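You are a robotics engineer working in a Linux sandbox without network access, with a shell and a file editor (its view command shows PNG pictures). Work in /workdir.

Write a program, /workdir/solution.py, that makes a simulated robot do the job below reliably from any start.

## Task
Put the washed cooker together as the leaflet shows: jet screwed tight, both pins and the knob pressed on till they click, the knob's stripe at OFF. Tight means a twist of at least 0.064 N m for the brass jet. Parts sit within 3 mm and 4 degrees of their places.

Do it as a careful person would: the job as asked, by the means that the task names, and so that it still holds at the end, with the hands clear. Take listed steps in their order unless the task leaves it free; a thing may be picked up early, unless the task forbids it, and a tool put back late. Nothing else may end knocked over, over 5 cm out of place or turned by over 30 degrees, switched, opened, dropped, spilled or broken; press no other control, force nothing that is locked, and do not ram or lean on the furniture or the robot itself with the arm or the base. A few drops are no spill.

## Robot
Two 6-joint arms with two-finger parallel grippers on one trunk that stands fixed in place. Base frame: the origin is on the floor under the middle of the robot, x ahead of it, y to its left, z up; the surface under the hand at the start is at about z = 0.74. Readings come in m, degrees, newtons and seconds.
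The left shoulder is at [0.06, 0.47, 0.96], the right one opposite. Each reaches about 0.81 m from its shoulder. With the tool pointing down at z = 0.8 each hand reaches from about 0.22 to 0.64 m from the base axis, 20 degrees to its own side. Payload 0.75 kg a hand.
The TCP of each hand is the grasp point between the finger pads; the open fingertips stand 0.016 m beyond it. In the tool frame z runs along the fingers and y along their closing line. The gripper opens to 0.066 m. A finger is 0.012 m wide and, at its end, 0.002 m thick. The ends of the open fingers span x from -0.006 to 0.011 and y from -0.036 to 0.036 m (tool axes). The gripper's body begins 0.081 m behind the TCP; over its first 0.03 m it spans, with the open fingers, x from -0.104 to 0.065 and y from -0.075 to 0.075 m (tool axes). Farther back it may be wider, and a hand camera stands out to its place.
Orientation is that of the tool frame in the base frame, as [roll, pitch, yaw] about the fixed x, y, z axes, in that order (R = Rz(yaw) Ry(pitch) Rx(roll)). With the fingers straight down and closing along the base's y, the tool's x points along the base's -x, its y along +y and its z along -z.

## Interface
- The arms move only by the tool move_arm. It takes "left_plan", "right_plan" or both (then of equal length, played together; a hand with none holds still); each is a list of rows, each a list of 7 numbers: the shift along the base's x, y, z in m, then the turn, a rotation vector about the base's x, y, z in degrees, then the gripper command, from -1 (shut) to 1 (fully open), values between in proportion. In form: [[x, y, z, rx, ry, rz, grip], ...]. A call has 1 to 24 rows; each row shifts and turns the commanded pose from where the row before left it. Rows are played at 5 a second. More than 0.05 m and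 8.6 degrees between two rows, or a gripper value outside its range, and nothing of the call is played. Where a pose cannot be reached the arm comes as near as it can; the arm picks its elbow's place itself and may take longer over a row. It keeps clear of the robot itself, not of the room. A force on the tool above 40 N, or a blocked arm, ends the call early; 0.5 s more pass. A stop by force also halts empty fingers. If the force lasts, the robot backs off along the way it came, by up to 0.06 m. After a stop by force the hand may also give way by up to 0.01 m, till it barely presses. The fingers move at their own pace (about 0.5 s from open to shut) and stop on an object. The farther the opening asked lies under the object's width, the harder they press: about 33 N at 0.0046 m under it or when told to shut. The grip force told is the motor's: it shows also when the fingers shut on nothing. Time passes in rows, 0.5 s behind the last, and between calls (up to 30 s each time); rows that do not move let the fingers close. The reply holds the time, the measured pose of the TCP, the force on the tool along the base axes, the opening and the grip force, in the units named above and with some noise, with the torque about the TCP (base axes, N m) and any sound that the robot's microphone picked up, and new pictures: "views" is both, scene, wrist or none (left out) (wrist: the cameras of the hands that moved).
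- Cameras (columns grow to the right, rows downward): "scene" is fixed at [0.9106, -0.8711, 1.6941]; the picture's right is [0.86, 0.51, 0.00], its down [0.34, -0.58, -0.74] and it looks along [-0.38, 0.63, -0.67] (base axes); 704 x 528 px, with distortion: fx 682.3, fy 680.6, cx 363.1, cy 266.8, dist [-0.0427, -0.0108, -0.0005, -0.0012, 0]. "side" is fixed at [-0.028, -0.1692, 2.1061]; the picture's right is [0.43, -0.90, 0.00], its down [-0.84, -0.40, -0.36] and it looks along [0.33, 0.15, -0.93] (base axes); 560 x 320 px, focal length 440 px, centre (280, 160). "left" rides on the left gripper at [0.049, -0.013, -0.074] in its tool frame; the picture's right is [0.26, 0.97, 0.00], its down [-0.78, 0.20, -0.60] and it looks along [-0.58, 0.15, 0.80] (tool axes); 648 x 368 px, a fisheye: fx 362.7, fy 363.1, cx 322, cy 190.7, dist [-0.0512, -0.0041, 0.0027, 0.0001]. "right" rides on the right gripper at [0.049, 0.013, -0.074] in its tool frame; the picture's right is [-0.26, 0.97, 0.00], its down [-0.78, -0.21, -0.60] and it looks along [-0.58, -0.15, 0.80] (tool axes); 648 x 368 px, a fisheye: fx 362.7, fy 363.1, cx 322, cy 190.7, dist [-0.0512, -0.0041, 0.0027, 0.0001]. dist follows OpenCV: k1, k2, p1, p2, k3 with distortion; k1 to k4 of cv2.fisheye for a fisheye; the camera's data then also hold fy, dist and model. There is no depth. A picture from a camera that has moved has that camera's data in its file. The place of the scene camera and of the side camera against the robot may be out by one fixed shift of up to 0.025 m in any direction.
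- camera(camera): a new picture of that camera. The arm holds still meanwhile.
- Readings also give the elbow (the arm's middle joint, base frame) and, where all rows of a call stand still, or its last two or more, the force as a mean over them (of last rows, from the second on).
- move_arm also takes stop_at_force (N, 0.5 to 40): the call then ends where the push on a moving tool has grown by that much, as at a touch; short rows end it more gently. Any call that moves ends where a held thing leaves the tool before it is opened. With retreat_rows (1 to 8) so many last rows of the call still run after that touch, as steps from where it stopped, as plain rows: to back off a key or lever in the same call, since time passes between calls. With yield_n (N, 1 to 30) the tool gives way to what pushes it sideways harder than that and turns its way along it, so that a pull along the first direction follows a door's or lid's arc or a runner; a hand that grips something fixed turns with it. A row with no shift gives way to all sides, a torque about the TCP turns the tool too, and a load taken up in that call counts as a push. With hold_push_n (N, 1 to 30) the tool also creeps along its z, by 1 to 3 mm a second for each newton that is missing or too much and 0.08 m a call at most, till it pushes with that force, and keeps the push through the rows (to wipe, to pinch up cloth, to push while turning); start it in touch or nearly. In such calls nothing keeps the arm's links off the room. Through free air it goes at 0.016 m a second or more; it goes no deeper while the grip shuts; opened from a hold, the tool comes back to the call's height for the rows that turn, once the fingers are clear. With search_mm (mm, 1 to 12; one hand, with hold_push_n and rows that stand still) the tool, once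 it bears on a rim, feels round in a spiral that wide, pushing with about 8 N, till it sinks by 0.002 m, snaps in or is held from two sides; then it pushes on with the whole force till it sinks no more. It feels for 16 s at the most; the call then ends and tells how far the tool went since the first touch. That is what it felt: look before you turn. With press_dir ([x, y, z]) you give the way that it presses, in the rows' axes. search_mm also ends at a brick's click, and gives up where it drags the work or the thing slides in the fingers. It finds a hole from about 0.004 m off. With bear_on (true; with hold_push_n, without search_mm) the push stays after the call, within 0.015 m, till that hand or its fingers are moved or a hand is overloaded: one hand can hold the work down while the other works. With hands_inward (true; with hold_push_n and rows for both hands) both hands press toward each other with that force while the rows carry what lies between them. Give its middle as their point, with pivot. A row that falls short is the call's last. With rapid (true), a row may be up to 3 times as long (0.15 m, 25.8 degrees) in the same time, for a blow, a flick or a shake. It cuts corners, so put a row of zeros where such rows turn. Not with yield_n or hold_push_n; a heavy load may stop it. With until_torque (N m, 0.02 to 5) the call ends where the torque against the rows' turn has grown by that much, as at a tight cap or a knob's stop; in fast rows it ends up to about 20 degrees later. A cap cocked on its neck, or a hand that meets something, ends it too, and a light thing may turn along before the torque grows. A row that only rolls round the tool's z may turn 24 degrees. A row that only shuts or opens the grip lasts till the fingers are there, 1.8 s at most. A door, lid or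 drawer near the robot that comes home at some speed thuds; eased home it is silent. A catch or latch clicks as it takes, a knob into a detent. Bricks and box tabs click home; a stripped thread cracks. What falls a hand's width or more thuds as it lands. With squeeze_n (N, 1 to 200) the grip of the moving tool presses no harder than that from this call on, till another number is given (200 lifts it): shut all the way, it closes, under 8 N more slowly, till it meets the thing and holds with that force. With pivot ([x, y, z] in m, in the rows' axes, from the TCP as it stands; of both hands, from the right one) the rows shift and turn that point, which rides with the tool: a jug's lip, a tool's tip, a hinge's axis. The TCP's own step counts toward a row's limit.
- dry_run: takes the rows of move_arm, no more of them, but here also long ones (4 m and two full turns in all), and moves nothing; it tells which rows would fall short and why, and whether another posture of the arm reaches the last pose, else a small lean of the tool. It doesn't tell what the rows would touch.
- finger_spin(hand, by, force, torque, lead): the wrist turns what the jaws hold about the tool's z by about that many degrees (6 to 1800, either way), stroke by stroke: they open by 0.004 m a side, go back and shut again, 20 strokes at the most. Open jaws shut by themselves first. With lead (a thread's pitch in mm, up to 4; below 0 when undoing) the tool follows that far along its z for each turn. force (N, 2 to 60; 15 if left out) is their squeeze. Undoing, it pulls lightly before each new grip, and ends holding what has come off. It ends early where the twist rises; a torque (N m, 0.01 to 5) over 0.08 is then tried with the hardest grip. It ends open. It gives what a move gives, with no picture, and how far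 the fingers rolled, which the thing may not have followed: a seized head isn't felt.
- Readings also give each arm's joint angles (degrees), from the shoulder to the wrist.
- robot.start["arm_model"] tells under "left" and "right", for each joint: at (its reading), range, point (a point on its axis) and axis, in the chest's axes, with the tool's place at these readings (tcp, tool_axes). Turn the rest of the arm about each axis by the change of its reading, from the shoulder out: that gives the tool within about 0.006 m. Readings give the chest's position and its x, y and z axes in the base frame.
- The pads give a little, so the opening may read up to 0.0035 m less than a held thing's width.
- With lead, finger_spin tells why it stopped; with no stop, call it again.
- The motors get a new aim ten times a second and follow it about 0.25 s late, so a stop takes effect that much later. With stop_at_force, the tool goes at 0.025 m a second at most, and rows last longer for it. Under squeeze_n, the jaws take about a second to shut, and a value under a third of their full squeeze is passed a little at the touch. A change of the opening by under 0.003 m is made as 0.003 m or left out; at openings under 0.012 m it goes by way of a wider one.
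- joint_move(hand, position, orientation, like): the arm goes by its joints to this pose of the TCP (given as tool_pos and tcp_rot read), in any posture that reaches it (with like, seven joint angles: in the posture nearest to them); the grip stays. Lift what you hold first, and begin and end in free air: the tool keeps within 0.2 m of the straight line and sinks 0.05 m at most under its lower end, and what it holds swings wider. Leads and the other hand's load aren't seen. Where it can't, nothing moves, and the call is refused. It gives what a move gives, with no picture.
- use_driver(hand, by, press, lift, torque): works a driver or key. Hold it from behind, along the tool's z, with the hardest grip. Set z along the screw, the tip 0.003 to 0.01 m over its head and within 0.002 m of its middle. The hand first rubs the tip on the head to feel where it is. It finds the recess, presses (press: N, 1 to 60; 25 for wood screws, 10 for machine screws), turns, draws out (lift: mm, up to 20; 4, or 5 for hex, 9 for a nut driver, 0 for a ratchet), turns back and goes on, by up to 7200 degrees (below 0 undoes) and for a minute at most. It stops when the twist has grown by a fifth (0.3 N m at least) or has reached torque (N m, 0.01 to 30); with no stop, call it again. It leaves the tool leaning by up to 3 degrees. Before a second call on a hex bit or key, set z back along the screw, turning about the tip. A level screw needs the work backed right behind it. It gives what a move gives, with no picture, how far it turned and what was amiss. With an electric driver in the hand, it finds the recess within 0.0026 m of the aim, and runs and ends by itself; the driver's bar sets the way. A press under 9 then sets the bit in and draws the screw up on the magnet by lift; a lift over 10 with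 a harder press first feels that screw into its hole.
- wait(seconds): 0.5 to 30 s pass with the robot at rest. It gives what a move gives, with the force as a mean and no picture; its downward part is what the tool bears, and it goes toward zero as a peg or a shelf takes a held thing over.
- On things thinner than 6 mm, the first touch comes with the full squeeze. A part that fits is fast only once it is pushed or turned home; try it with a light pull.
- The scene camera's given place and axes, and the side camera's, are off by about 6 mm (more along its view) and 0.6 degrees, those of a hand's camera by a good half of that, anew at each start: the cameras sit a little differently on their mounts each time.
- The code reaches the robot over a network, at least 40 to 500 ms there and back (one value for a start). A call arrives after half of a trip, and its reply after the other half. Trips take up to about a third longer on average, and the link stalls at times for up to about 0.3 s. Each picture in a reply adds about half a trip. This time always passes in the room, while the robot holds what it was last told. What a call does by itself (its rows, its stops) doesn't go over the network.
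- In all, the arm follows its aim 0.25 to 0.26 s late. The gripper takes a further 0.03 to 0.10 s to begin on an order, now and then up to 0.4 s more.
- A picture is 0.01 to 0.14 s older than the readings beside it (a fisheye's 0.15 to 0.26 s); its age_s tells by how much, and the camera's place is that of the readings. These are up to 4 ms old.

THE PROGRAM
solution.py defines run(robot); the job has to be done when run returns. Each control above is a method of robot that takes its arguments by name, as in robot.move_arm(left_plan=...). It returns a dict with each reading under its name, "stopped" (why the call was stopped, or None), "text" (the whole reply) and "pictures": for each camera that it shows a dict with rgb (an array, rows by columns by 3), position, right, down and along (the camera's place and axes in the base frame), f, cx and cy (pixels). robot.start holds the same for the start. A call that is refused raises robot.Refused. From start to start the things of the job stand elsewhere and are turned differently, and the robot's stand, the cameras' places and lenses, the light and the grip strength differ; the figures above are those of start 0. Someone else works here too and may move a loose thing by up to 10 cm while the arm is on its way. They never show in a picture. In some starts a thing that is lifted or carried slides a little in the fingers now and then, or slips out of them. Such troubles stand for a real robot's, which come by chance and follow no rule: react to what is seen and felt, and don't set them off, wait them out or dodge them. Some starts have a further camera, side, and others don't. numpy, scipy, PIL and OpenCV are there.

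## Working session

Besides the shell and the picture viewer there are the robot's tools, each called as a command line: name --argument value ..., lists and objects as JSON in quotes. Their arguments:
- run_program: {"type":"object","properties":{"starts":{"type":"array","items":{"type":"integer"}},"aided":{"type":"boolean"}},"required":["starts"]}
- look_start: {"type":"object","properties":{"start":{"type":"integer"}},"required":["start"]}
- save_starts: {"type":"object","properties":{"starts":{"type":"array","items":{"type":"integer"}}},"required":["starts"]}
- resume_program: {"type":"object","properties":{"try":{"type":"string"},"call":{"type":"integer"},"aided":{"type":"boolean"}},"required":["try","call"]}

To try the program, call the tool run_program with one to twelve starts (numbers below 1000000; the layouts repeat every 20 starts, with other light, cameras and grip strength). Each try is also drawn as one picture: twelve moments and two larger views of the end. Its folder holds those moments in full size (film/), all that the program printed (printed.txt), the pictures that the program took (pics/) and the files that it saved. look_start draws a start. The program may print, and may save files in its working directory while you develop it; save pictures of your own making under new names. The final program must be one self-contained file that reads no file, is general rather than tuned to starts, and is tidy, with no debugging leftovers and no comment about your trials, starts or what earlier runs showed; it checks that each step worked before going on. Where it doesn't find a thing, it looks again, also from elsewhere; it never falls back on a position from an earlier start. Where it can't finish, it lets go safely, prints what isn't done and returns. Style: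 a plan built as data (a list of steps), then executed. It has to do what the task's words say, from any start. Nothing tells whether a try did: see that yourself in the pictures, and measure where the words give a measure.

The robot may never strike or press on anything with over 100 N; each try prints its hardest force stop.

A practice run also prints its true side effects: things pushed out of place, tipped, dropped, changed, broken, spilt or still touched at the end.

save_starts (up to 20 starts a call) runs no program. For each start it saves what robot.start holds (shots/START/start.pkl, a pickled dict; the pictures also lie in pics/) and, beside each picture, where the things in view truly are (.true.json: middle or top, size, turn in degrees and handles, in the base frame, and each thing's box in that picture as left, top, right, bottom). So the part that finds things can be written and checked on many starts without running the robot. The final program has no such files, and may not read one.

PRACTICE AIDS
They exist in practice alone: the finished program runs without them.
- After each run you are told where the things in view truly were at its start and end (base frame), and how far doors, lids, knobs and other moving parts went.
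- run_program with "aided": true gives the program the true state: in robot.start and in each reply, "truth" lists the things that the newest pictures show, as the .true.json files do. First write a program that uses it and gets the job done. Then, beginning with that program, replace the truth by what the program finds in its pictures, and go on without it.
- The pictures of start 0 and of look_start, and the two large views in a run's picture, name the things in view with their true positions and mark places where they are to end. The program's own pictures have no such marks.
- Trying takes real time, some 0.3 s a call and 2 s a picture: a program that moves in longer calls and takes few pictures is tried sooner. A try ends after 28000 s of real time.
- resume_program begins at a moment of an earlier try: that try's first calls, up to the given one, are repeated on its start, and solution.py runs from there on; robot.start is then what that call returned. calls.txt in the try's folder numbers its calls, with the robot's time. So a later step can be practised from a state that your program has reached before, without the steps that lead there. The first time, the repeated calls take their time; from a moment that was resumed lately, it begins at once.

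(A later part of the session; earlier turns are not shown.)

run_program --starts '[1,2,3,4,6,7]' --aided true

```text
start 1: the program ran to its end; ended at 472 s after 303 calls; force stops 0; side effects: hob spark is still touched; picture: runs/032_start1/film.png
truly, at the start (base frame, m): spare cooker body middle [0.49, 0.025, 0.785], turned -90.0 degrees; mixing tube middle [0.657, -0.379, 0.761], turned 32.0 degrees; burner head middle [0.409, -0.191, 0.755], turned -91.0 degrees; brass burner crown middle [0.408, -0.293, 0.754], turned -91.0 degrees; burner cap middle [0.46, -0.379, 0.751], turned -91.0 degrees; drip ring middle [0.578, -0.243, 0.753], turned -91.0 degrees; spare pan support middle [0.531, 0.356, 0.774], turned 14.0 degrees; knob collar middle [0.373, 0.41, 0.748], turned -88.0 degrees; brass jet middle [0.545, -0.382, 0.754], turned 89.0 degrees; spare cooker knob middle [0.376, 0.336, 0.756], turned -88.0 degrees; spark pin middle [0.38, 0.227, 0.765], turned 92.0 degrees; flame sensor middle [0.379, 0.267, 0.765], turned 92.0 degrees; pin block middle [0.379, 0.247, 0.75], turned -88.0 degrees; pan support tray middle [0.494, 0.327, 0.747], turned -88.0 degrees; burner tray middle [0.516, -0.278, 0.747], turned -91.0 degrees
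truly, at the end (base frame, m): spare cooker body middle [0.49, 0.025, 0.785], turned -90.0 degrees; mixing tube middle [0.657, -0.379, 0.761], turned 32.0 degrees; burner head middle [0.409, -0.191, 0.755], turned -91.0 degrees; brass burner crown middle [0.408, -0.293, 0.754], turned -91.0 degrees; burner cap middle [0.46, -0.379, 0.751], turned -91.0 degrees; drip ring middle [0.578, -0.243, 0.753], turned -91.0 degrees; spare pan support middle [0.531, 0.356, 0.774], turned 14.0 degrees; knob collar middle [0.373, 0.41, 0.748], turned -88.0 degrees; brass jet middle [0.545, -0.382, 0.754], turned 89.0 degrees; spare cooker knob middle [0.376, 0.336, 0.756], turned -88.0 degrees; spark pin middle [0.471, 0.071, 0.885], turned 80.0 degrees; flame sensor middle [0.479, -0.012, 0.831], turned 56.0 degrees; pin block middle [0.378, 0.246, 0.75], turned -88.0 degrees; pan support tray middle [0.494, 0.327, 0.747], turned -88.0 degrees; burner tray middle [0.516, -0.278, 0.747], turned -91.0 degrees; cooker leaflet middle [0.8, -0.037, 0.873], turned -89.0 degrees
flame sensor: the flame sensor sits askew
flame sensor: the flame sensor sits askew
spark pin: the spark pin sits askew
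spark pin: the spark pin does not click
spark pin: the left arm cannot reach [0.5 0.1 0.9]
spark pin: the left arm cannot reach [0.5 0.1 0.9]
spark pin: the left arm cannot reach [0.5 0.1 0.9]
Traceback (most recent call last):
  File "solution.py", line 1642, in run
    job.step(part,fit)
    ~~~~~~~~^^^^^^^^^^
  File "solution.py", line 1574, in new
    r=old(*a,**k)
  File "solution.py", line 1513, in step
    raise Setback(f"the {part.name} could not be fitted")
<run_path>.Setback: the spark pin could not be fitted

start 2: the program ran to its end; ended at 571 s after 389 calls; force stops 0; side effects: hob spark is still touched; picture: runs/032_start2/film.png
truly, at the start (base frame, m): spare cooker body middle [0.41, -0.058, 0.785], turned -90.0 degrees; mixing tube middle [0.52, -0.479, 0.761], turned -89.0 degrees; burner head middle [0.299, -0.293, 0.755], turned -89.0 degrees; brass burner crown middle [0.3, -0.395, 0.754], turned -89.0 degrees; burner cap middle [0.355, -0.48, 0.751], turned -89.0 degrees; drip ring middle [0.47, -0.341, 0.753], turned -89.0 degrees; spare pan support middle [0.446, 0.259, 0.774], turned 165.0 degrees; knob collar middle [0.283, 0.327, 0.748], turned -89.0 degrees; brass jet middle [0.44, -0.48, 0.754], turned 91.0 degrees; spare cooker knob middle [0.284, 0.253, 0.756], turned -89.0 degrees; spark pin middle [0.286, 0.144, 0.765], turned 91.0 degrees; flame sensor middle [0.285, 0.184, 0.765], turned 91.0 degrees; pin block middle [0.285, 0.164, 0.75], turned -89.0 degrees; burner tray middle [0.408, -0.378, 0.747], turned -89.0 degrees; pan support tray middle [0.402, 0.24, 0.747], turned -89.0 degrees; cooker leaflet middle [0.704, -0.139, 0.873], turned -85.0 degrees
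truly, at the end (base frame, m): spare cooker body middle [0.409, -0.058, 0.785], turned -90.0 degrees; mixing tube middle [0.52, -0.479, 0.761], turned -89.0 degrees; burner head middle [0.299, -0.293, 0.755], turned -89.0 degrees; brass burner crown middle [0.3, -0.395, 0.754], turned -89.0 degrees; burner cap middle [0.355, -0.48, 0.751], turned -89.0 degrees; drip ring middle [0.47, -0.341, 0.753], turned -89.0 degrees; spare pan support middle [0.446, 0.259, 0.774], turned 165.0 degrees; knob collar middle [0.283, 0.327, 0.748], turned -89.0 degrees; brass jet middle [0.44, -0.48, 0.754], turned 91.0 degrees; spare cooker knob middle [0.284, 0.253, 0.756], turned -89.0 degrees; spark pin middle [0.394, -0.019, 0.879], turned -21.0 degrees; flame sensor middle [0.397, -0.095, 0.83], turned 44.0 degrees; burner tray middle [0.408, -0.378, 0.747], turned -89.0 degrees; pin block middle [0.285, 0.163, 0.75], turned -89.0 degrees; pan support tray middle [0.402, 0.24, 0.747], turned -89.0 degrees; cooker leaflet middle [0.704, -0.139, 0.873], turned -85.0 degrees
flame sensor: the flame sensor sits askew
flame sensor: the flame sensor sits askew
spark pin: the spark pin sits askew
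spark pin: the spark pin sits askew
spark pin: the spark pin does not click
spark pin: the left arm cannot reach [ 0.4 -0.   0.8]
spark pin: the left arm cannot reach [ 0.4 -0.   0.9]
Traceback (most recent call last):
  File "solution.py", line 1642, in run
    job.step(part,fit)
    ~~~~~~~~^^^^^^^^^^
  File "solution.py", line 1574, in new
    r=old(*a,**k)
  File "solution.py", line 1513, in step
    raise Setback(f"the {part.name} could not be fitted")
<run_path>.Setback: the spark pin could not be fitted

start 3: the program ran to its end; ended at 523 s after 374 calls; force stops 0; side effects: none; picture: runs/032_start3/film.png
truly, at the start (base frame, m): spare cooker body middle [0.45, -0.029, 0.785], turned -88.0 degrees; mixing tube middle [0.574, -0.439, 0.761], turned -129.0 degrees; burner head middle [0.337, -0.257, 0.755], turned -88.0 degrees; brass burner crown middle [0.34, -0.359, 0.754], turned -88.0 degrees; burner cap middle [0.396, -0.442, 0.751], turned -88.0 degrees; drip ring middle [0.508, -0.301, 0.753], turned -88.0 degrees; spare pan support middle [0.498, 0.29, 0.774], turned 12.0 degrees; knob collar middle [0.325, 0.351, 0.748], turned -20.0 degrees; brass jet middle [0.481, -0.441, 0.754], turned 92.0 degrees; spare cooker knob middle [0.337, 0.287, 0.756], turned -88.0 degrees; spark pin middle [0.341, 0.178, 0.765], turned 92.0 degrees; flame sensor middle [0.339, 0.218, 0.765], turned 92.0 degrees; pin block middle [0.34, 0.198, 0.75], turned -88.0 degrees; pan support tray middle [0.456, 0.277, 0.747], turned -88.0 degrees; burner tray middle [0.448, -0.339, 0.747], turned -88.0 degrees
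truly, at the end (base frame, m): spare cooker body middle [0.449, -0.028, 0.785], turned -88.0 degrees; mixing tube middle [0.574, -0.439, 0.761], turned -129.0 degrees; burner head middle [0.337, -0.257, 0.755], turned -88.0 degrees; brass burner crown middle [0.34, -0.359, 0.754], turned -88.0 degrees; burner cap middle [0.396, -0.442, 0.751], turned -88.0 degrees; drip ring middle [0.508, -0.301, 0.753], turned -88.0 degrees; spare pan support middle [0.498, 0.29, 0.774], turned 12.0 degrees; knob collar middle [0.325, 0.351, 0.748], turned -20.0 degrees; brass jet middle [0.481, -0.441, 0.754], turned 92.0 degrees; spare cooker knob middle [0.337, 0.287, 0.756], turned -88.0 degrees; spark pin middle [0.436, 0.009, 0.831], turned 91.0 degrees; flame sensor middle [0.438, -0.065, 0.831], turned 107.0 degrees; pin block middle [0.337, 0.198, 0.75], turned -87.0 degrees; burner tray middle [0.448, -0.339, 0.747], turned -88.0 degrees; pan support tray middle [0.456, 0.277, 0.747], turned -88.0 degrees; cooker leaflet middle [0.768, 0.042, 0.873], turned -94.0 degrees
flame sensor: the flame sensor sits askew
flame sensor: the flame sensor sits askew
spark pin: the spark pin sits askew
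spark pin: the spark pin sits askew

start 4: the program ran to its end; ended at 162 s after 94 calls; force stops 0; side effects: hob sensor is still touched; picture: runs/032_start4/film.png
truly, at the start (base frame, m): spare cooker body middle [0.48, 0.024, 0.785], turned -88.0 degrees; mixing tube middle [0.626, -0.377, 0.761], turned -90.0 degrees; burner head middle [0.408, -0.188, 0.755], turned -90.0 degrees; brass burner crown middle [0.408, -0.29, 0.754], turned -90.0 degrees; burner cap middle [0.461, -0.375, 0.751], turned -90.0 degrees; drip ring middle [0.578, -0.238, 0.753], turned -90.0 degrees; spare pan support middle [0.565, 0.314, 0.774], turned -90.0 degrees; knob collar middle [0.398, 0.414, 0.748], turned 69.0 degrees; brass jet middle [0.546, -0.377, 0.754], turned 90.0 degrees; spare cooker knob middle [0.393, 0.328, 0.756], turned -90.0 degrees; spark pin middle [0.393, 0.219, 0.765], turned 90.0 degrees; flame sensor middle [0.393, 0.259, 0.765], turned 90.0 degrees; pin block middle [0.393, 0.239, 0.75], turned -90.0 degrees; pan support tray middle [0.511, 0.314, 0.747], turned -90.0 degrees; burner tray middle [0.516, -0.274, 0.747], turned -90.0 degrees
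truly, at the end (base frame, m): spare cooker body middle [0.48, 0.024, 0.785], turned -88.0 degrees; mixing tube middle [0.626, -0.377, 0.761], turned -90.0 degrees; burner head middle [0.408, -0.188, 0.755], turned -90.0 degrees; brass burner crown middle [0.408, -0.29, 0.754], turned -90.0 degrees; burner cap middle [0.461, -0.375, 0.751], turned -90.0 degrees; drip ring middle [0.578, -0.238, 0.753], turned -90.0 degrees; spare pan support middle [0.565, 0.314, 0.774], turned -90.0 degrees; brass jet middle [0.546, -0.377, 0.754], turned 90.0 degrees; spare cooker knob middle [0.393, 0.328, 0.756], turned -90.0 degrees; flame sensor middle [0.464, -0.008, 0.871], turned 120.0 degrees; pin block middle [0.393, 0.24, 0.75], turned -90.0 degrees; burner tray middle [0.516, -0.274, 0.747], turned -90.0 degrees; pan support tray middle [0.511, 0.314, 0.747], turned -90.0 degrees; cooker leaflet middle [0.809, 0.094, 0.873], turned -86.0 degrees
flame sensor: the left arm cannot reach [ 0.5 -0.   0.9]
flame sensor: the left arm cannot reach [ 0.5 -0.   0.9]
flame sensor: the left arm cannot reach [ 0.5 -0.   0.9]
flame sensor: the left arm cannot reach [ 0.5 -0.   0.9]
flame sensor: the left arm cannot reach [ 0.5 -0.   0.9]
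Traceback (most recent call last):
  File "solution.py", line 1642, in run
    job.step(part,fit)
    ~~~~~~~~^^^^^^^^^^
  File "solution.py", line 1574, in new
    r=old(*a,**k)
  File "solution.py", line 1513, in step
    raise Setback(f"the {part.name} could not be fitted")
<run_path>.Setback: the flame sensor could not be fitted

start 6: the program ran to its end; ended at 329 s after 232 calls; force stops 0; side effects: hob spark is still touched; picture: runs/032_start6/film.png
truly, at the start (base frame, m): spare cooker body middle [0.468, -0.012, 0.785], turned -89.0 degrees; mixing tube middle [0.579, -0.435, 0.761], turned 63.0 degrees; burner head middle [0.332, -0.256, 0.755], turned -86.0 degrees; brass burner crown middle [0.339, -0.357, 0.754], turned -86.0 degrees; burner cap middle [0.397, -0.439, 0.751], turned -86.0 degrees; drip ring middle [0.505, -0.295, 0.753], turned -86.0 degrees; spare pan support middle [0.503, 0.288, 0.774], turned -88.0 degrees; knob collar middle [0.327, 0.369, 0.748], turned -88.0 degrees; brass jet middle [0.482, -0.436, 0.754], turned 94.0 degrees; spare cooker knob middle [0.366, 0.309, 0.756], turned -172.0 degrees; spark pin middle [0.335, 0.186, 0.765], turned 92.0 degrees; flame sensor middle [0.333, 0.226, 0.765], turned 92.0 degrees; pin block middle [0.334, 0.206, 0.75], turned -88.0 degrees; pan support tray middle [0.449, 0.286, 0.747], turned -88.0 degrees; burner tray middle [0.445, -0.335, 0.747], turned -86.0 degrees
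truly, at the end (base frame, m): spare cooker body middle [0.468, -0.012, 0.785], turned -89.0 degrees; mixing tube middle [0.579, -0.435, 0.761], turned 63.0 degrees; burner head middle [0.332, -0.256, 0.755], turned -86.0 degrees; brass burner crown middle [0.339, -0.357, 0.754], turned -86.0 degrees; burner cap middle [0.397, -0.439, 0.751], turned -86.0 degrees; drip ring middle [0.505, -0.295, 0.753], turned -86.0 degrees; spare pan support middle [0.503, 0.288, 0.774], turned -88.0 degrees; knob collar middle [0.327, 0.369, 0.748], turned -88.0 degrees; brass jet middle [0.482, -0.436, 0.754], turned 94.0 degrees; spare cooker knob middle [0.366, 0.309, 0.756], turned -172.0 degrees; spark pin middle [0.453, 0.023, 0.893], turned 89.0 degrees; flame sensor middle [0.457, -0.05, 0.832], turned 57.0 degrees; pin block middle [0.334, 0.206, 0.75], turned -89.0 degrees; burner tray middle [0.445, -0.335, 0.747], turned -86.0 degrees; cooker leaflet middle [0.755, -0.011, 0.873], turned -86.0 degrees; pan support tray middle [0.449, 0.286, 0.747], turned -88.0 degrees
flame sensor: the flame sensor sits askew
flame sensor: the flame sensor sits askew
spark pin: the spark pin does not click
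spark pin: the left arm cannot reach [0.5 0.  0.9]
spark pin: the left arm cannot reach [0.5 0.  0.9]
spark pin: the left arm cannot reach [0.5 0.  0.9]
spark pin: the left arm cannot reach [0.5 0.  0.9]
Traceback (most recent call last):
  File "solution.py", line 1642, in run
    job.step(part,fit)
    ~~~~~~~~^^^^^^^^^^
  File "solution.py", line 1574, in new
    r=old(*a,**k)
  File "solution.py", line 1513, in step
    raise Setback(f"the {part.name} could not be fitted")
<run_path>.Setback: the spark pin could not be fitted

start 7: the program ran to its end; ended at 536 s after 358 calls; force stops 0; side effects: hob spark is still touched; picture: runs/032_start7/film.png
truly, at the start (base frame, m): spare cooker body middle [0.436, -0.015, 0.785], turned -93.0 degrees; mixing tube middle [0.568, -0.435, 0.761], turned -88.0 degrees; burner head middle [0.343, -0.255, 0.755], turned -88.0 degrees; brass burner crown middle [0.347, -0.356, 0.754], turned -88.0 degrees; burner cap middle [0.403, -0.439, 0.751], turned -88.0 degrees; drip ring middle [0.515, -0.298, 0.753], turned -88.0 degrees; spare pan support middle [0.463, 0.277, 0.774], turned -1.0 degrees; knob collar middle [0.319, 0.372, 0.748], turned -90.0 degrees; brass jet middle [0.488, -0.438, 0.754], turned 92.0 degrees; spare cooker knob middle [0.319, 0.298, 0.756], turned -90.0 degrees; spark pin middle [0.319, 0.189, 0.765], turned 90.0 degrees; flame sensor middle [0.319, 0.229, 0.765], turned 90.0 degrees; pin block middle [0.319, 0.209, 0.75], turned -90.0 degrees; pan support tray middle [0.437, 0.284, 0.747], turned -90.0 degrees; burner tray middle [0.454, -0.336, 0.747], turned -88.0 degrees
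truly, at the end (base frame, m): spare cooker body middle [0.436, -0.015, 0.785], turned -93.0 degrees; mixing tube middle [0.568, -0.435, 0.761], turned -88.0 degrees; burner head middle [0.343, -0.255, 0.755], turned -88.0 degrees; brass burner crown middle [0.347, -0.356, 0.754], turned -88.0 degrees; burner cap middle [0.403, -0.439, 0.751], turned -88.0 degrees; drip ring middle [0.515, -0.298, 0.753], turned -88.0 degrees; spare pan support middle [0.463, 0.277, 0.774], turned -1.0 degrees; knob collar middle [0.319, 0.372, 0.748], turned -90.0 degrees; brass jet middle [0.488, -0.438, 0.754], turned 92.0 degrees; spare cooker knob middle [0.319, 0.298, 0.756], turned -90.0 degrees; spark pin middle [0.409, 0.038, 0.887], turned 18.0 degrees; pin block middle [0.32, 0.209, 0.75], turned -91.0 degrees; burner tray middle [0.454, -0.336, 0.747], turned -88.0 degrees; pan support tray middle [0.437, 0.284, 0.747], turned -90.0 degrees; cooker leaflet middle [0.759, -0.033, 0.873], turned -90.0 degrees
flame sensor: the flame sensor sits askew
flame sensor: the flame sensor sits askew
spark pin: the spark pin sits askew
spark pin: the spark pin does not click
spark pin: the spark pin does not click
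spark pin: the spark pin does not click
spark pin: the spark pin does not click
Traceback (most recent call last):
  File "solution.py", line 1642, in run
    job.step(part,fit)
    ~~~~~~~~^^^^^^^^^^
  File "solution.py", line 1574, in new
    r=old(*a,**k)
  File "solution.py", line 1513, in step
    raise Setback(f"the {part.name} could not be fitted")
<run_path>.Setback: the spark pin could not be fitted
```

```bash
cd /workdir; for s in 1 2 3 4 6 7; do tail -1 runs/032_start$s/log.txt; done; sed -n '/STEP sensor/,$p' runs/032_start1/log.txt | cut -c1-190 | grep -v "settle\|see_cooker" | head -120
```

```text
[303] END 550s
[389] END 646s
[374] END 584s
[94] END 197s
[232] END 382s
[358] END 605s
[44] STEP sensor 90s
[47]   found left [378.9 265.4 749.6] T-err [-1.8 -0.5  0.6] Ttilt 0 looks 1
[47]   pick lean 18 azimuth 0 radial -33 facing -48 radial -49
[59]   sink [ 0.2 -1.   0.3  0.2 -0.  -0. ] F [-2.7, 3.4, 2.7] 58/0.82 94/0.79
[66]   held [-0.   0.4 -0.3 -0.   0.   0. ] 64/0.76 1 open 7.7 T-err [-1.4 -0.   1. ] Ttilt 1
[69]   held [ 0.1 -0.1 -0.1  0.1  0.  -0. ] 62/0.73 1 open 7.7 T-err [-0.1 -0.1  1.6] Ttilt 1
[74]   dab at [-0.2 -0.   7. ] -> [ 0.6  0.1 -1.6] T-seat [ 0.3 -0.   3.5] yaw 144 Ttilt 1
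[77]    HEARD snap
[77]     push -2.0 [0.4 0.1 3. ] rot [ 0.2 -0.3  0. ] F [2.4, -1.7, 7.5] T-seat [ 0.3 -0.   1.5] yaw 144 Ttilt 2
[77]   before let go [0.4 0.1 3. ] push -2.0 T-seat [ 0.3 -0.   1.5] yaw 144 Ttilt 2
[80]   let go T-seat [ 0.3 -0.   0.5] yaw 144 Ttilt 2
[86]   inspect [-0.9  1.2  2.2] [4.4 3.5 0. ] 86/0.75 cooker 296/0.74 313/0. | T-seat [ 0.3 -0.   0.5] yaw 144 Ttilt 2
[86]   RECOVER <run_path>.Setback: the flame sensor sits askew
[92]   found left [478.2 -13.9 816.9] T-err [ 0.6 -0.3  1.9] Ttilt 2 looks 1
[92]   pick lean 18 azimuth -48 radial -49 facing -49 radial -49
[102]   sink [-0.2 -0.4  1.2  0.4  0.1 -0.2] F [-9.5, 10.5, 0.4] 56/0.79 93/0.77
[106]    HEARD pop
[109]   held [-0.5  0.1 -0.3  0.2  0.  -0. ] 53/0.62 25/0.30 25/0.28 28 open 7.7 T-err [-1.   0.7  2.4] Ttilt 1
[112]   held [-0.  -0.   0.   0.1  0.  -0. ] 55/0.65 24/0.27 24/0.28 28 open 7.7 T-err [-1.3  0.2  3.1] Ttilt 2
[116]   dab at [-0.3 -0.   7. ] -> [3.9 1.4 3.8] T-seat [ 4.3 -2.   7.5] yaw 145 Ttilt 2
[120]   held [ 0.5 -0.1  0.3 -0.1  0.1  0. ] 59/0.69 1 open 7.7 T-err [-1.2  0.2  2.6] Ttilt 2
[121]   dab at [-0.2  0.   7. ] -> [ 1.8 -0.   0.3] T-seat [ 1.3 -1.   4.5] yaw 146 Ttilt 7
[125]   held [ 0.   0.1 -0.1 -0.2  0.1  0.1] 54/0.64 26/0.31 26/0.30 28 open 7.7 T-err [-0.7  0.3  3.3] Ttilt 6
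[126]   dab at [-1.  0.  7.] -> [ 1.5 -0.1  0.2] T-seat [ 1.3 -1.   4.5] yaw 146 Ttilt 5
[129]     push -2.0 [ 1.7 -0.   4.8] rot [ 0.3 -0.7  0.2] F [-2.3, 3.9, 6.6] T-seat [ 2.3 -1.   1.5] yaw 146 Ttilt 8
[130]    HEARD snap
[130]     push -5.0 [ 1.3 -0.   3.4] rot [ 0.3 -0.5  0.2] F [-4.4, 6.2, 6.4] T-seat [ 2.3 -1.  -0.5] yaw 146 Ttilt 9
[130]   before let go [ 1.3 -0.   3.4] push -5.0 T-seat [ 2.3 -1.  -0.5] yaw 146 Ttilt 9
[133]   let go T-seat [ 1.3 -1.  -0.5] yaw 146 Ttilt 9
[139]   inspect [-0.6  0.6  2.1] [6.8 6.1 0. ] 89/0.80 cooker 297/0.75 319/0. | T-seat [ 1.3 -1.  -0.5] yaw 146 Ttilt 9
[139]   RECOVER <run_path>.Setback: the flame sensor sits askew
[145]   found left [478.6 -14.9 817. ] T-err [-0.4 -0.   3. ] Ttilt 9 looks 1
[145]   pick lean 18 azimuth -48 radial -49 facing -49 radial -49
[155]   sink [-0.2 -0.2 -1.2  0.  -0.4 -0.3] F [0.9, -2.3, 1.5] 46/0.66 77/0.65
[159]    HEARD pop
[162]   held [ 0.2  0.3  0.  -0.1  0.   0. ] 52/0.59 27/0.31 26/0.30 28 open 7.7 T-err [-0.9  0.1  2.7] Ttilt 7
[165]   held [ 2.1 -0.2 -1.1  0.2  5.9 -0.3] 51/0.59 31/0.36 32/0.37 28 open 7.7 T-err [-1.8  1.3  2.6] Ttilt 6
[171]   dab at [-0.3 -0.   7. ] -> [-0.   0.2 -0.9] T-seat [ 1.3 -0.   4.5] yaw 146 Ttilt 2
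[174]     push -2.0 [ 0.3 -0.   3.8] rot [ 0.1 -0.2  0.2] F [-3.4, 5.1, 7.8] T-seat [ 1.3 -0.   1.5] yaw 146 Ttilt 3
[175]    HEARD snap
[175]     push -5.0 [-0.   0.3  2.3] rot [-0.  -0.2  0.2] F [0.8, -0.4, 6.7] T-seat [ 1.3 -0.   0.5] yaw 146 Ttilt 3
[175]   before let go [-0.   0.3  2.3] push -5.0 T-seat [ 1.3 -0.   0.5] yaw 146 Ttilt 3
[178]   let go T-seat [ 1.3 -0.   0.5] yaw 146 Ttilt 4
[184]   inspect [-0.8  1.   2. ] [4.5 4.1 0. ] 83/0.73 cooker 290/0.73 323/0. | T-seat [ 1.3 -0.   0.5] yaw 146 Ttilt 4
[184] STEP spark 328s
[187]   found left [379.9 223.4 748.4] T-err [-2.2 -0.7 -0.6] Ttilt 0 looks 1
[187]   pick lean 3 azimuth -36 radial -38 facing -49 radial -44
[198]   sink [ 1.  -1.4  0.6 -0.2 -0.4 -0.4] F [-2.3, 0.6, 1.7] 66/0.89 113/0.89
[205]   held [ 0.   0.3 -0.  -0.   0.   0. ] 63/0.69 1 open 9.0 T-err [-1.7 -0.5  0.1] Ttilt 0
[208]   held [ 0.  -0.   0.1  0.   0.  -0. ] 63/0.69 1 open 9.0 T-err [-0.5 -0.7 -0.1] Ttilt 0
[212]   dab at [-0.2  0.   7. ] -> [ 0.2  0.2 -1. ] T-seat [0.3 1.  6.5] yaw 173 Ttilt 3
[215]     push -2.0 [-0.   0.3  2.9] rot [ 0.1 -0.1  0.2] F [-3.6, 5.3, 7.6] T-seat [0.3 1.  3.5] yaw 173 Ttilt 3
[216]     push -5.0 [-0.   0.3  2.6] rot [ 0.2 -0.1  0.3] F [-8.3, 9.8, 9.3] T-seat [0.3 1.  3.5] yaw 173 Ttilt 3
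[217]    HEARD snap
[217]     push -8.0 [0.  0.2 0. ] rot [ 0.2 -0.2  0.2] F [2.1, -1.3, 10.5] T-seat [0.3 1.  0.5] yaw 173 Ttilt 3
[217]   before let go [0.  0.2 0. ] push -8.0 T-seat [0.3 1.  0.5] yaw 173 Ttilt 3
[220]   let go T-seat [0.3 1.  0.5] yaw 173 Ttilt 3
[226]   inspect [-0.8  1.2  0.7] [1.  0.4 0. ] 86/0.72 cooker 315/0.70 261/0. | T-seat [0.3 1.  0.5] yaw 173 Ttilt 3
[226]   RECOVER <run_path>.Setback: the spark pin sits askew
[232]   found left [477.4  61.1 815.6] T-err [-1.1 -0.3  0.6] Ttilt 3 looks 1
[232]   pick lean 3 azimuth -48 radial -44 facing -48 radial -44
[244]   sink [-0.3 -0.5  0.4 -0.1 -0.  -0.2] F [1.8, -1.1, 2.0] 47/0.64 79/0.62
[249]    HEARD pop
[249]     push 2.0 [-1.5 -0.1 11.6] rot [ 0.3  0.2 -0.1] F [5.4, -5.3, -2.8] T-seat [ 0.3  1.  10.5] yaw 174 Ttilt 4
[252]   held [-3.3  1.1  5.8  0.   2.4 -0. ] 44/0.49 32/0.34 36/0.39 28 open 9.0 T-err [ 1.8 -2.2 -4.3] Ttilt 3
[255]   held [-0. -0.  0. -0.  0.  0.] 53/0.64 37/0.42 36/0.42 28 open 9.0 T-err [ 2.6 -2.3 -3.9] Ttilt 6
[260]   dab at [-0.3 -0.   7. ] -> [ 0.8  0.1 -3. ] T-seat [-1.7  2.   7.5] yaw 174 Ttilt 7
[264]   held [-0.  0.  0.  0.  0. -0.] 52/0.63 37/0.43 29/0.33 28 open 9.0 T-err [ 2.5 -2.7 -3.3] Ttilt 7
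[265]   dab at [-0.5 -0.1  7. ] -> [-0.3 -0.1 -3.7] T-seat [-2.7  3.   6.5] yaw 174 Ttilt 7
[269]   held [-0.  0.  0.  0.  0. -0.] 53/0.64 34/0.40 33/0.37 28 open 9.0 T-err [ 2.3 -2.7 -3. ] Ttilt 7
[270]   dab at [-0.1  0.   7. ] -> [-0.7  0.2 -3.8] T-seat [-2.7  3.   6.5] yaw 174 Ttilt 6
[274]   held [-0. -0.  0.  0.  0. -0.] 52/0.63 34/0.40 37/0.43 28 open 9.0 T-err [ 2.8 -1.9 -4. ] Ttilt 7
[275]   dab at [ 0.3 -0.1  7. ] -> [ 1.   0.4 -3.4] T-seat [-1.7  2.   7.5] yaw 174 Ttilt 7
[279]   held [ 0.  -0.   0.1 -0.  -0.   0. ] 52/0.63 36/0.42 32/0.38 28 open 9.0 T-err [ 2.2 -2.  -3.2] Ttilt 8
[280]   dab at [-0.4 -0.2  7. ] -> [-0.3 -0.3 -4.2] T-seat [-3.7  3.   6.5] yaw 174 Ttilt 8
[283]     push -2.0 [ 0.1 -0.3  2.6] rot [ 0.2 -0.2  0.2] F [-2.2, 2.6, 10.2] T-seat [-2.7  2.   6.5] yaw 175 Ttilt 6
[284]     push -5.0 [ 0.1 -0.3  2.6] rot [ 0.2 -0.2  0.2] F [2.1, 0.2, 10.8] T-seat [-2.7  2.   6.5] yaw 175 Ttilt 6
[285]     push -8.0 [ 0.  -0.3  2.6] rot [ 0.3 -0.4  0.2] F [-2.3, 2.2, 11.3] T-seat [-2.7  2.   6.5] yaw 175 Ttilt 6
[286]     push -11.0 [ 0.2 -0.3  2.6] rot [ 0.3 -0.4  0.2] F [1.1, -0.7, 14.8] T-seat [-2.7  2.   6.5] yaw 175 Ttilt 6
[287]     push -14.0 [ 0.2 -0.3  2.6] rot [ 0.3 -0.4  0.1] F [4.0, -3.5, 18.9] T-seat [-2.7  2.   6.5] yaw 175 Ttilt 6
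[288]     push -17.0 [ 0.4 -0.3  1.9] rot [ 0.3 -0.3  0.2] F [-2.5, 3.2, 17.8] T-seat [-2.7  2.   7.5] yaw 175 Ttilt 5
[289]     push -20.0 [-0.4 -0.4 -0.4] rot [ 0.3 -0.   0. ] F [1.3, 0.3, 19.2] T-seat [-3.7  3.   6.5] yaw 176 Ttilt 8
[290]     push -23.0 [-4.3  0.1 -6.5] rot [0.4 0.8 0.1] F [1.8, -0.4, 20.4] T-seat [-6.7  6.   5.5] yaw 174 Ttilt 25
[291]     push -26.0 [-6.6  0.4 -8.9] rot [0.5 1.4 0.1] F [-4.0, 4.6, 20.5] T-seat [-8.7  9.   4.5] yaw 170 Ttilt 39
[292]     push -29.0 [-6.5  0.4 -8.9] rot [0.5 1.4 0.1] F [-4.1, 4.2, 22.6] T-seat [-8.7  9.   4.5] yaw 170 Ttilt 39
[292]   RECOVER <run_path>.Setback: the spark pin does not click
[297]   held [  0.3  -0.6 -10.9   0.4 -19.7   0.3] 33/0.39 34/0.40 36/0.43 28 open 9.0 T-err [ 2.7 -4.  -2.6] Ttilt 41
[297]   RECOVER <run_path>.Setback: the left arm cannot reach [0.5 0.1 0.9]
[299]   RECOVER <run_path>.Setback: the left arm cannot reach [0.5 0.1 0.9]
[301]   RECOVER <run_path>.Setback: the left arm cannot reach [0.5 0.1 0.9]
[303] CRASH Traceback (most recent call last):
  File "solution.py", line 1642, in run
    job.step(part,fit)
    ~~~~~~~~^^^^^^^^^^
  File "solution.py", line 1574, in new
    r=old(*a,**k)
  File "solution.py", line 1513, in step
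    raise Setback(f"the {part.name} could not be fitted")
<run_path>.Setback: the spark pin could not be fitted

[303] END 550s
```

```bash
cd /workdir; for s in 2 3 4 6 7; do echo "== $s"; awk '/STEP/{on=1} on{print} /RECOVER/{on=0}' runs/032_start$s/log.txt | cut -c1-170 | grep -v "settle\|see_cooker\|sink\|HEARD\|before let\|  let go\|RECOVER\|found" | head -44; done
```

```text
== 2
[44] STEP sensor 79s
[47]   pick lean 24 azimuth -12 radial -51 facing -60 radial -59
[65]   held [-0.4  0.4 -0.5  0.   0.  -0. ] 59/0.69 1 open 7.6 T-err [-1.2 -1.1  1.9] Ttilt 0
[68]   held [ 0.1 -0.1  0.   0.   0.  -0. ] 57/0.66 1 open 7.6 T-err [0.2 0.6 1.4] Ttilt 0
[76]   dab at [-0.3 -0.   7. ] -> [ 2.7 -3.2  1. ] T-seat [-1.7 -4.   7.5] yaw 132 Ttilt 6
[80]   held [-0.7  0.2 -0.5  0.1  0.  -0.1] 57/0.66 1 open 7.6 T-err [0.4 0.1 1.8] Ttilt 5
[81]   dab at [-0.2 -0.   7. ] -> [ 1.7 -4.   1.8] T-seat [-2.7 -3.   7.5] yaw 132 Ttilt 6
[85]   held [-0.   0.  -0.   0.1  0.  -0. ] 56/0.65 1 open 7.6 T-err [1.1 0.  1.8] Ttilt 5
[86]   dab at [-0.3 -0.   7. ] -> [ 0.2 -0.1  0.1] T-seat [-0.7  1.   5.5] yaw 133 Ttilt 3
[89]     push -2.0 [ 0.7 -0.2  5.6] rot [-0.1 -0.4 -0. ] F [1.3, 0.5, 8.6] T-seat [-0.7  0.   4.5] yaw 133 Ttilt 1
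[90]     push -5.0 [ 0.5 -0.1  4.9] rot [-0.1 -0.3  0.1] F [0.2, 0.1, 10.4] T-seat [0.3 0.  3.5] yaw 133 Ttilt 1
[91]     push -8.0 [ 0.4 -0.1  1.1] rot [-0.1 -0.2 -0. ] F [0.7, 1.3, 8.8] T-seat [ 0.3  0.  -0.5] yaw 133 Ttilt 1
[100]   inspect [-0.2  0.3  1.2] [ 0.1 -0.6 -0. ] 85/0.75 cooker 239/0.70 304/0. | T-seat [ 0.3  0.  -0.5] yaw 133 Ttilt 1
[208] STEP spark 347s
[211]   pick lean 6 azimuth -60 radial -55 facing -60 radial -55
[230]   held [ 0.1  0.5  0.  -0.1  0.   0. ] 43/0.46 24/0.27 25/0.26 28 open 9.0 T-err [-1.6 -1.5  0.2] Ttilt 0
[233]   held [-0.1 -0.1  0.   0.  -0.  -0. ] 54/0.59 20/0.22 21/0.23 28 open 9.0 T-err [-0.9 -1.4 -0.1] Ttilt 0
[237]   dab at [-0.3  0.   7. ] -> [ 1.1 -0.1 -0.1] T-seat [1.3 0.  6.5] yaw -179 Ttilt 1
[241]   held [ 0. -0.  0.  0.  0. -0.] 51/0.55 29/0.32 29/0.32 28 open 9.0 T-err [ 0.  -0.5 -0.6] Ttilt 1
[242]   dab at [-0.7  0.   7. ] -> [ 1.  0. -1.] T-seat [0.3 1.  6.5] yaw -178 Ttilt 2
[245]     push -2.0 [0.4 0.2 3.5] rot [ 0.3 -0.3  0.1] F [-6.1, 10.2, 6.6] T-seat [0.3 1.  4.5] yaw -178 Ttilt 2
[246]     push -5.0 [0.3 0.3 3.5] rot [ 0.3 -0.2  0.2] F [-0.6, 1.6, 10.8] T-seat [0.3 1.  3.5] yaw -178 Ttilt 2
[247]     push -8.0 [0.3 0.2 3. ] rot [ 0.3 -0.2  0.2] F [-3.7, 6.0, 11.8] T-seat [0.3 1.  3.5] yaw -178 Ttilt 2
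[248]     push -11.0 [ 0.3  0.3 -0.3] rot [ 0.3 -0.1  0.2] F [0.8, -0.3, 12.2] T-seat [0.3 1.  0.5] yaw -178 Ttilt 1
[257]   inspect [-0.1  1.5  0.7] [ 2.8 -0.3  0. ] 75/0.62 cooker 283/0.64 275/0. | T-seat [0.3 1.  0.5] yaw -178 Ttilt 1
== 3
[44] STEP sensor 73s
[47]   pick lean 24 azimuth -84 radial -42 facing -58 radial -55
[65]   held [ 0.   0.4 -0.1 -0.2  0.1  0.1] 55/0.64 31/0.36 38/0.43 28 open 7.6 T-err [0.  1.1 1.5] Ttilt 1
[68]   held [ 0.  -0.2 -0.1  0.   0.  -0. ] 63/0.73 1 open 7.6 T-err [-0.9  0.6  1.3] Ttilt 2
[73]   dab at [-0.2  0.   7. ] -> [-0.8  0.2 -0.7] T-seat [-0.9  1.4  5.5] yaw -163 Ttilt 7
[77]   held [-0.6  0.1 -0.4  0.2  0.  -0.1] 57/0.66 1 open 7.6 T-err [ 0.4 -0.1  1.6] Ttilt 7
[78]   dab at [ 0.3 -0.1  7. ] -> [-0.7  0.8 -0.6] T-seat [0.  0.4 5.5] yaw -164 Ttilt 5
[81]     push -2.0 [0.8 0.3 4.8] rot [ 0.1 -0.4  0.1] F [-3.5, 6.3, 10.3] T-seat [0.  0.4 4.5] yaw -164 Ttilt 3
[82]     push -5.0 [0.7 0.2 4.5] rot [ 0.1 -0.1  0. ] F [-6.0, 9.8, 11.2] T-seat [0.  0.4 3.5] yaw -164 Ttilt 2
[83]     push -8.0 [0.7 0.6 0.3] rot [ 0.2 -0.1  0. ] F [4.1, -4.3, 12.4] T-seat [ 0.   0.4 -0.5] yaw -164 Ttilt 2
[92]   inspect [-0.4  0.4  1.3] [-0.5 -0.9 -0. ] 94/0.81 cooker 267/0.77 315/0. | T-seat [ 0.   0.4 -0.5] yaw -164 Ttilt 2
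[193] STEP spark 305s
[223]   pick lean 6 azimuth -48 radial -47 facing -47 radial -51
[241]   held [-0.1  0.3 -0.3 -0.1  0.   0. ] 63/0.70 1 open 8.9 T-err [-2.1 -0.6 -0.8] Ttilt 1
[244]   held [ 0.1 -0.   0.2  0.1 -0.  -0. ] 65/0.72 1 open 8.9 T-err [-0.7 -0.5 -0.7] Ttilt 0
[250]   dab at [-0.2  0.   7. ] -> [ 1.1  0.1 -2.9] T-seat [ 0.6 -0.6  4.5] yaw -179 Ttilt 0
[254]   held [-0.1 -0.   0.1  0.1 -0.  -0. ] 62/0.68 1 open 8.9 T-err [-0.2 -0.7 -0.7] Ttilt 0
[255]   dab at [-0.7 -0.1  7. ] -> [ 0.9  0.4 -1.4] T-seat [0.6 0.4 6.5] yaw -179 Ttilt 2
[258]     push -2.0 [0.5 0.5 3.4] rot [ 0.2 -0.3 -0.1] F [2.9, -2.5, 9.0] T-seat [0.6 0.4 4.5] yaw -179 Ttilt 2
[259]     push -5.0 [0.4 0.4 2.9] rot [ 0.1 -0.2  0. ] F [0.0, 2.6, 9.3] T-seat [0.6 0.4 3.5] yaw -179 Ttilt 2
[260]     push -8.0 [ 0.4  0.6 -0.4] rot [ 0.2 -0.2  0. ] F [-3.9, 5.8, 7.6] T-seat [0.6 0.4 0.5] yaw -179 Ttilt 2
[269]   inspect [-2.8  2.2  0.6] [4.3 5.9 0. ] 81/0.66 cooker 336/0.76 288/0. | T-seat [0.6 0.4 0.5] yaw -179 Ttilt 2
== 4
[44] STEP sensor 92s
[47]   pick lean 15 azimuth -60 radial -33 facing -46 radial -50
[67]   held [-0.1  0.3 -0.2 -0.1  0.1  0. ] 50/0.58 37/0.42 35/0.39 28 open 7.6 T-err [-0.6 -0.3  0.1] Ttilt 1
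[70]   held [ 0.   0.  -0.1  0.1  0.  -0. ] 52/0.60 33/0.38 33/0.38 28 open 7.6 T-err [ 0.8 -0.2  1. ] Ttilt 1
[75]   dab at [-0.2  0.   7. ] -> [ 1.7 -0.1  0.1] T-seat [0.  0.4 6.5] yaw -168 Ttilt 9
[79]   held [-0.4  0.1 -0.4  0.1  0.  -0. ] 46/0.53 32/0.37 32/0.36 28 open 7.6 T-err [ 0.9 -1.4  0.4] Ttilt 3
[80]   dab at [-1.  0.  7.] -> [ 0.  -0.2 -0.4] T-seat [-1.9  2.5  5.5] yaw -152 Ttilt 10
[84]   held [-5.8  0.5  4.8  0.3 -8.4 -0.1] 43/0.49 25/0.29 25/0.28 28 open 7.6 T-err [ 5.7 -6.4 -1.8] Ttilt 10
== 6
[44] STEP sensor 83s
[47]   pick lean 21 azimuth 0 radial -41 facing -46 radial -52
[66]   held [-0.6  0.7 -0.7 -0.   0.   0. ] 56/0.65 39/0.44 38/0.43 28 open 7.5 T-err [0.8 0.6 0.1] Ttilt 0
[69]   held [ 0.   0.1 -0.   0.   0.  -0. ] 56/0.65 34/0.40 31/0.36 28 open 7.5 T-err [ 0.9 -0.8  0.3] Ttilt 1
[74]   dab at [-0.2  0.   7. ] -> [ 0.   0.5 -2. ] T-seat [-0.3  1.2  4.5] yaw 148 Ttilt 4
[77]     push -2.0 [0.5 0.6 2.3] rot [ 0.4 -0.   0.2] F [-7.8, 10.8, 5.7] T-seat [-0.3  0.2  1.5] yaw 148 Ttilt 1
[78]     push -5.0 [0.4 0.7 0.2] rot [ 0.4 -0.   0.2] F [-0.7, 3.6, 8.4] T-seat [-0.3  0.2 -0.5] yaw 148 Ttilt 1
[87]   inspect [-0.3  0.4  1.1] [ 1.1 -0.3  0. ] 85/0.74 cooker 296/0.72 325/0. | T-seat [-0.3  0.2 -0.5] yaw 148 Ttilt 1
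[178] STEP spark 290s
[181]   pick lean 6 azimuth -48 radial -45 facing -46 radial -47
[199]   held [ 0.4  0.2  0.2 -0.1  0.   0. ] 47/0.52 21/0.23 25/0.28 28 open 8.8 T-err [-0.3  0.1 -0.1] Ttilt 0
[202]   held [ 0.  -0.   0.2  0.  -0.  -0. ] 53/0.59 36/0.39 37/0.40 28 open 8.8 T-err [ 0.  -0.5 -0.1] Ttilt 0
[207]   dab at [-0.2  0.   7. ] -> [ 0.3 -3.3  0.1] T-seat [-2.1 -1.7  7.5] yaw 179 Ttilt 2
[210]     push -2.0 [ 1.1 -3.3  6.7] rot [ 0.1 -0.5 -0.1] F [-3.8, 4.0, 8.8] T-seat [-2.1 -2.7  7.5] yaw 179 Ttilt 1
[211]     push -5.0 [ 1.1 -3.3  6.7] rot [ 0.1 -0.4 -0.1] F [-1.4, 1.3, 13.3] T-seat [-2.1 -2.7  7.5] yaw 179 Ttilt 1
[212]     push -8.0 [ 1.4 -3.2  6.6] rot [ 0.1 -0.5 -0.1] F [-4.4, 4.4, 13.6] T-seat [-2.1 -2.7  7.5] yaw 179 Ttilt 0
[213]     push -11.0 [ 1.4 -3.2  6.5] rot [ 0.1 -0.6 -0.1] F [-4.0, 3.2, 15.8] T-seat [-2.1 -2.7  7.5] yaw 179 Ttilt 0
[214]     push -14.0 [ 1.4 -3.2  6.4] rot [ 0.2 -0.5 -0.1] F [-0.1, 0.0, 18.7] T-seat [-2.1 -2.7  7.5] yaw 179 Ttilt 0
[215]     push -17.0 [ 1.6 -3.2  5.8] rot [ 0.3 -0.6 -0.2] F [-1.1, 0.3, 20.7] T-seat [-2.1 -2.7  7.5] yaw 178 Ttilt 0
[216]     push -20.0 [-0.4 -2.6 -0.3] rot [ 0.6  0.2 -0.3] F [-4.5, 5.0, 18.5] T-seat [-2.1 -1.7  6.5] yaw 178 Ttilt 6
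[217]     push -23.0 [-0.7 -2.1 -1.9] rot [ 0.9  0.1 -0.4] F [6.4, -7.7, 23.1] T-seat [-2.1 -0.7  6.5] yaw 178 Ttilt 8
[218]     push -26.0 [-1.3 -2.  -1.9] rot [ 1.   0.4 -0.4] F [-5.7, 5.6, 22.9] T-seat [-2.1  0.3  6.5] yaw 178 Ttilt 8
[219]     push -29.0 [-1.2 -2.  -2. ] rot [ 1.   0.2 -0.4] F [-3.9, 3.1, 23.5] T-seat [-3.1  0.3  6.5] yaw 178 Ttilt 8
== 7
[44] STEP sensor 80s
[47]   pick lean 18 azimuth -84 radial -43 facing -51 radial -56
[66]   held [-0.4  0.6 -0.4 -0.2  0.   0.1] 56/0.64 26/0.29 36/0.38 28 open 7.5 T-err [0.9 1.3 1. ] Ttilt 0
[69]   held [ 0.  -0.3 -0.   0.1  0.  -0. ] 56/0.64 28/0.32 32/0.37 28 open 7.5 T-err [-0.4  0.9  1.9] Ttilt 1
[73]   dab at [-0.2  0.   7. ] -> [ 0.5  0.2 -1.6] T-seat [ 0.3 -0.7  4.5] yaw -153 Ttilt 1
[76]     push -2.0 [ 0.1 -0.1  2.9] rot [ 0.2 -0.2  0.2] F [-3.3, 6.1, 7.1] T-seat [ 0.3 -0.7  1.5] yaw -153 Ttilt 1
[77]     push -5.0 [0.1 0.  0.8] rot [ 0.2 -0.   0.2] F [-4.7, 8.0, 7.8] T-seat [ 0.3 -0.7 -0.5] yaw -153 Ttilt 1
[86]   inspect [-0.4  0.3  1.2] [ 0.7  1.  -0. ] 83/0.72 cooker 271/0.73 297/0. | T-seat [ 0.3 -0.7 -0.5] yaw -153 Ttilt 1
[180] STEP spark 297s
[183]   pick lean 3 azimuth -48 radial -48 facing -51 radial -51
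[201]   held [-0.1  0.  -0.  -0.1 -0.   0. ] 49/0.53 30/0.30 29/0.29 28 open 8.8 T-err [0.  0.4 0.6] Ttilt 0
[204]   held [ 0.1  0.   0.2  0.2 -0.  -0. ] 47/0.51 26/0.30 27/0.29 28 open 8.8 T-err [-0.3  0.4  0.2] Ttilt 0
[209]   dab at [-0.3 -0.   7. ] -> [-0.3  0.3 -1.5] T-seat [-0.7  0.4  5.5] yaw 179 Ttilt 3
[213]   held [-0.1  0.1  0.1  0.1 -0.1 -0. ] 44/0.48 28/0.31 24/0.26 28 open 8.8 T-err [ 0.   0.4 -0.3] Ttilt 3
[214]   dab at [ 0.  -0.2  7. ] -> [-0.3  0.5 -3. ] T-seat [-0.7  0.4  4.5] yaw 179 Ttilt 3
[217]     push -2.0 [-0.8  0.2  3.4] rot [ 0.1 -0.2  0.1] F [4.5, -3.5, 11.7] T-seat [-0.7  0.4  3.5] yaw 179 Ttilt 3
[218]     push -5.0 [-0.4  0.2  0.1] rot [ 0.1 -0.2  0.1] F [-5.0, 6.7, 6.4] T-seat [-0.7  0.4  0.5] yaw 179 Ttilt 3
[227]   inspect [-0.1  1.3  1. ] [ 1.  -0.7  0. ] 71/0.59 cooker 327/0.72 262/0. | T-seat [-0.7  0.4  0.5] yaw 179 Ttilt 3
```

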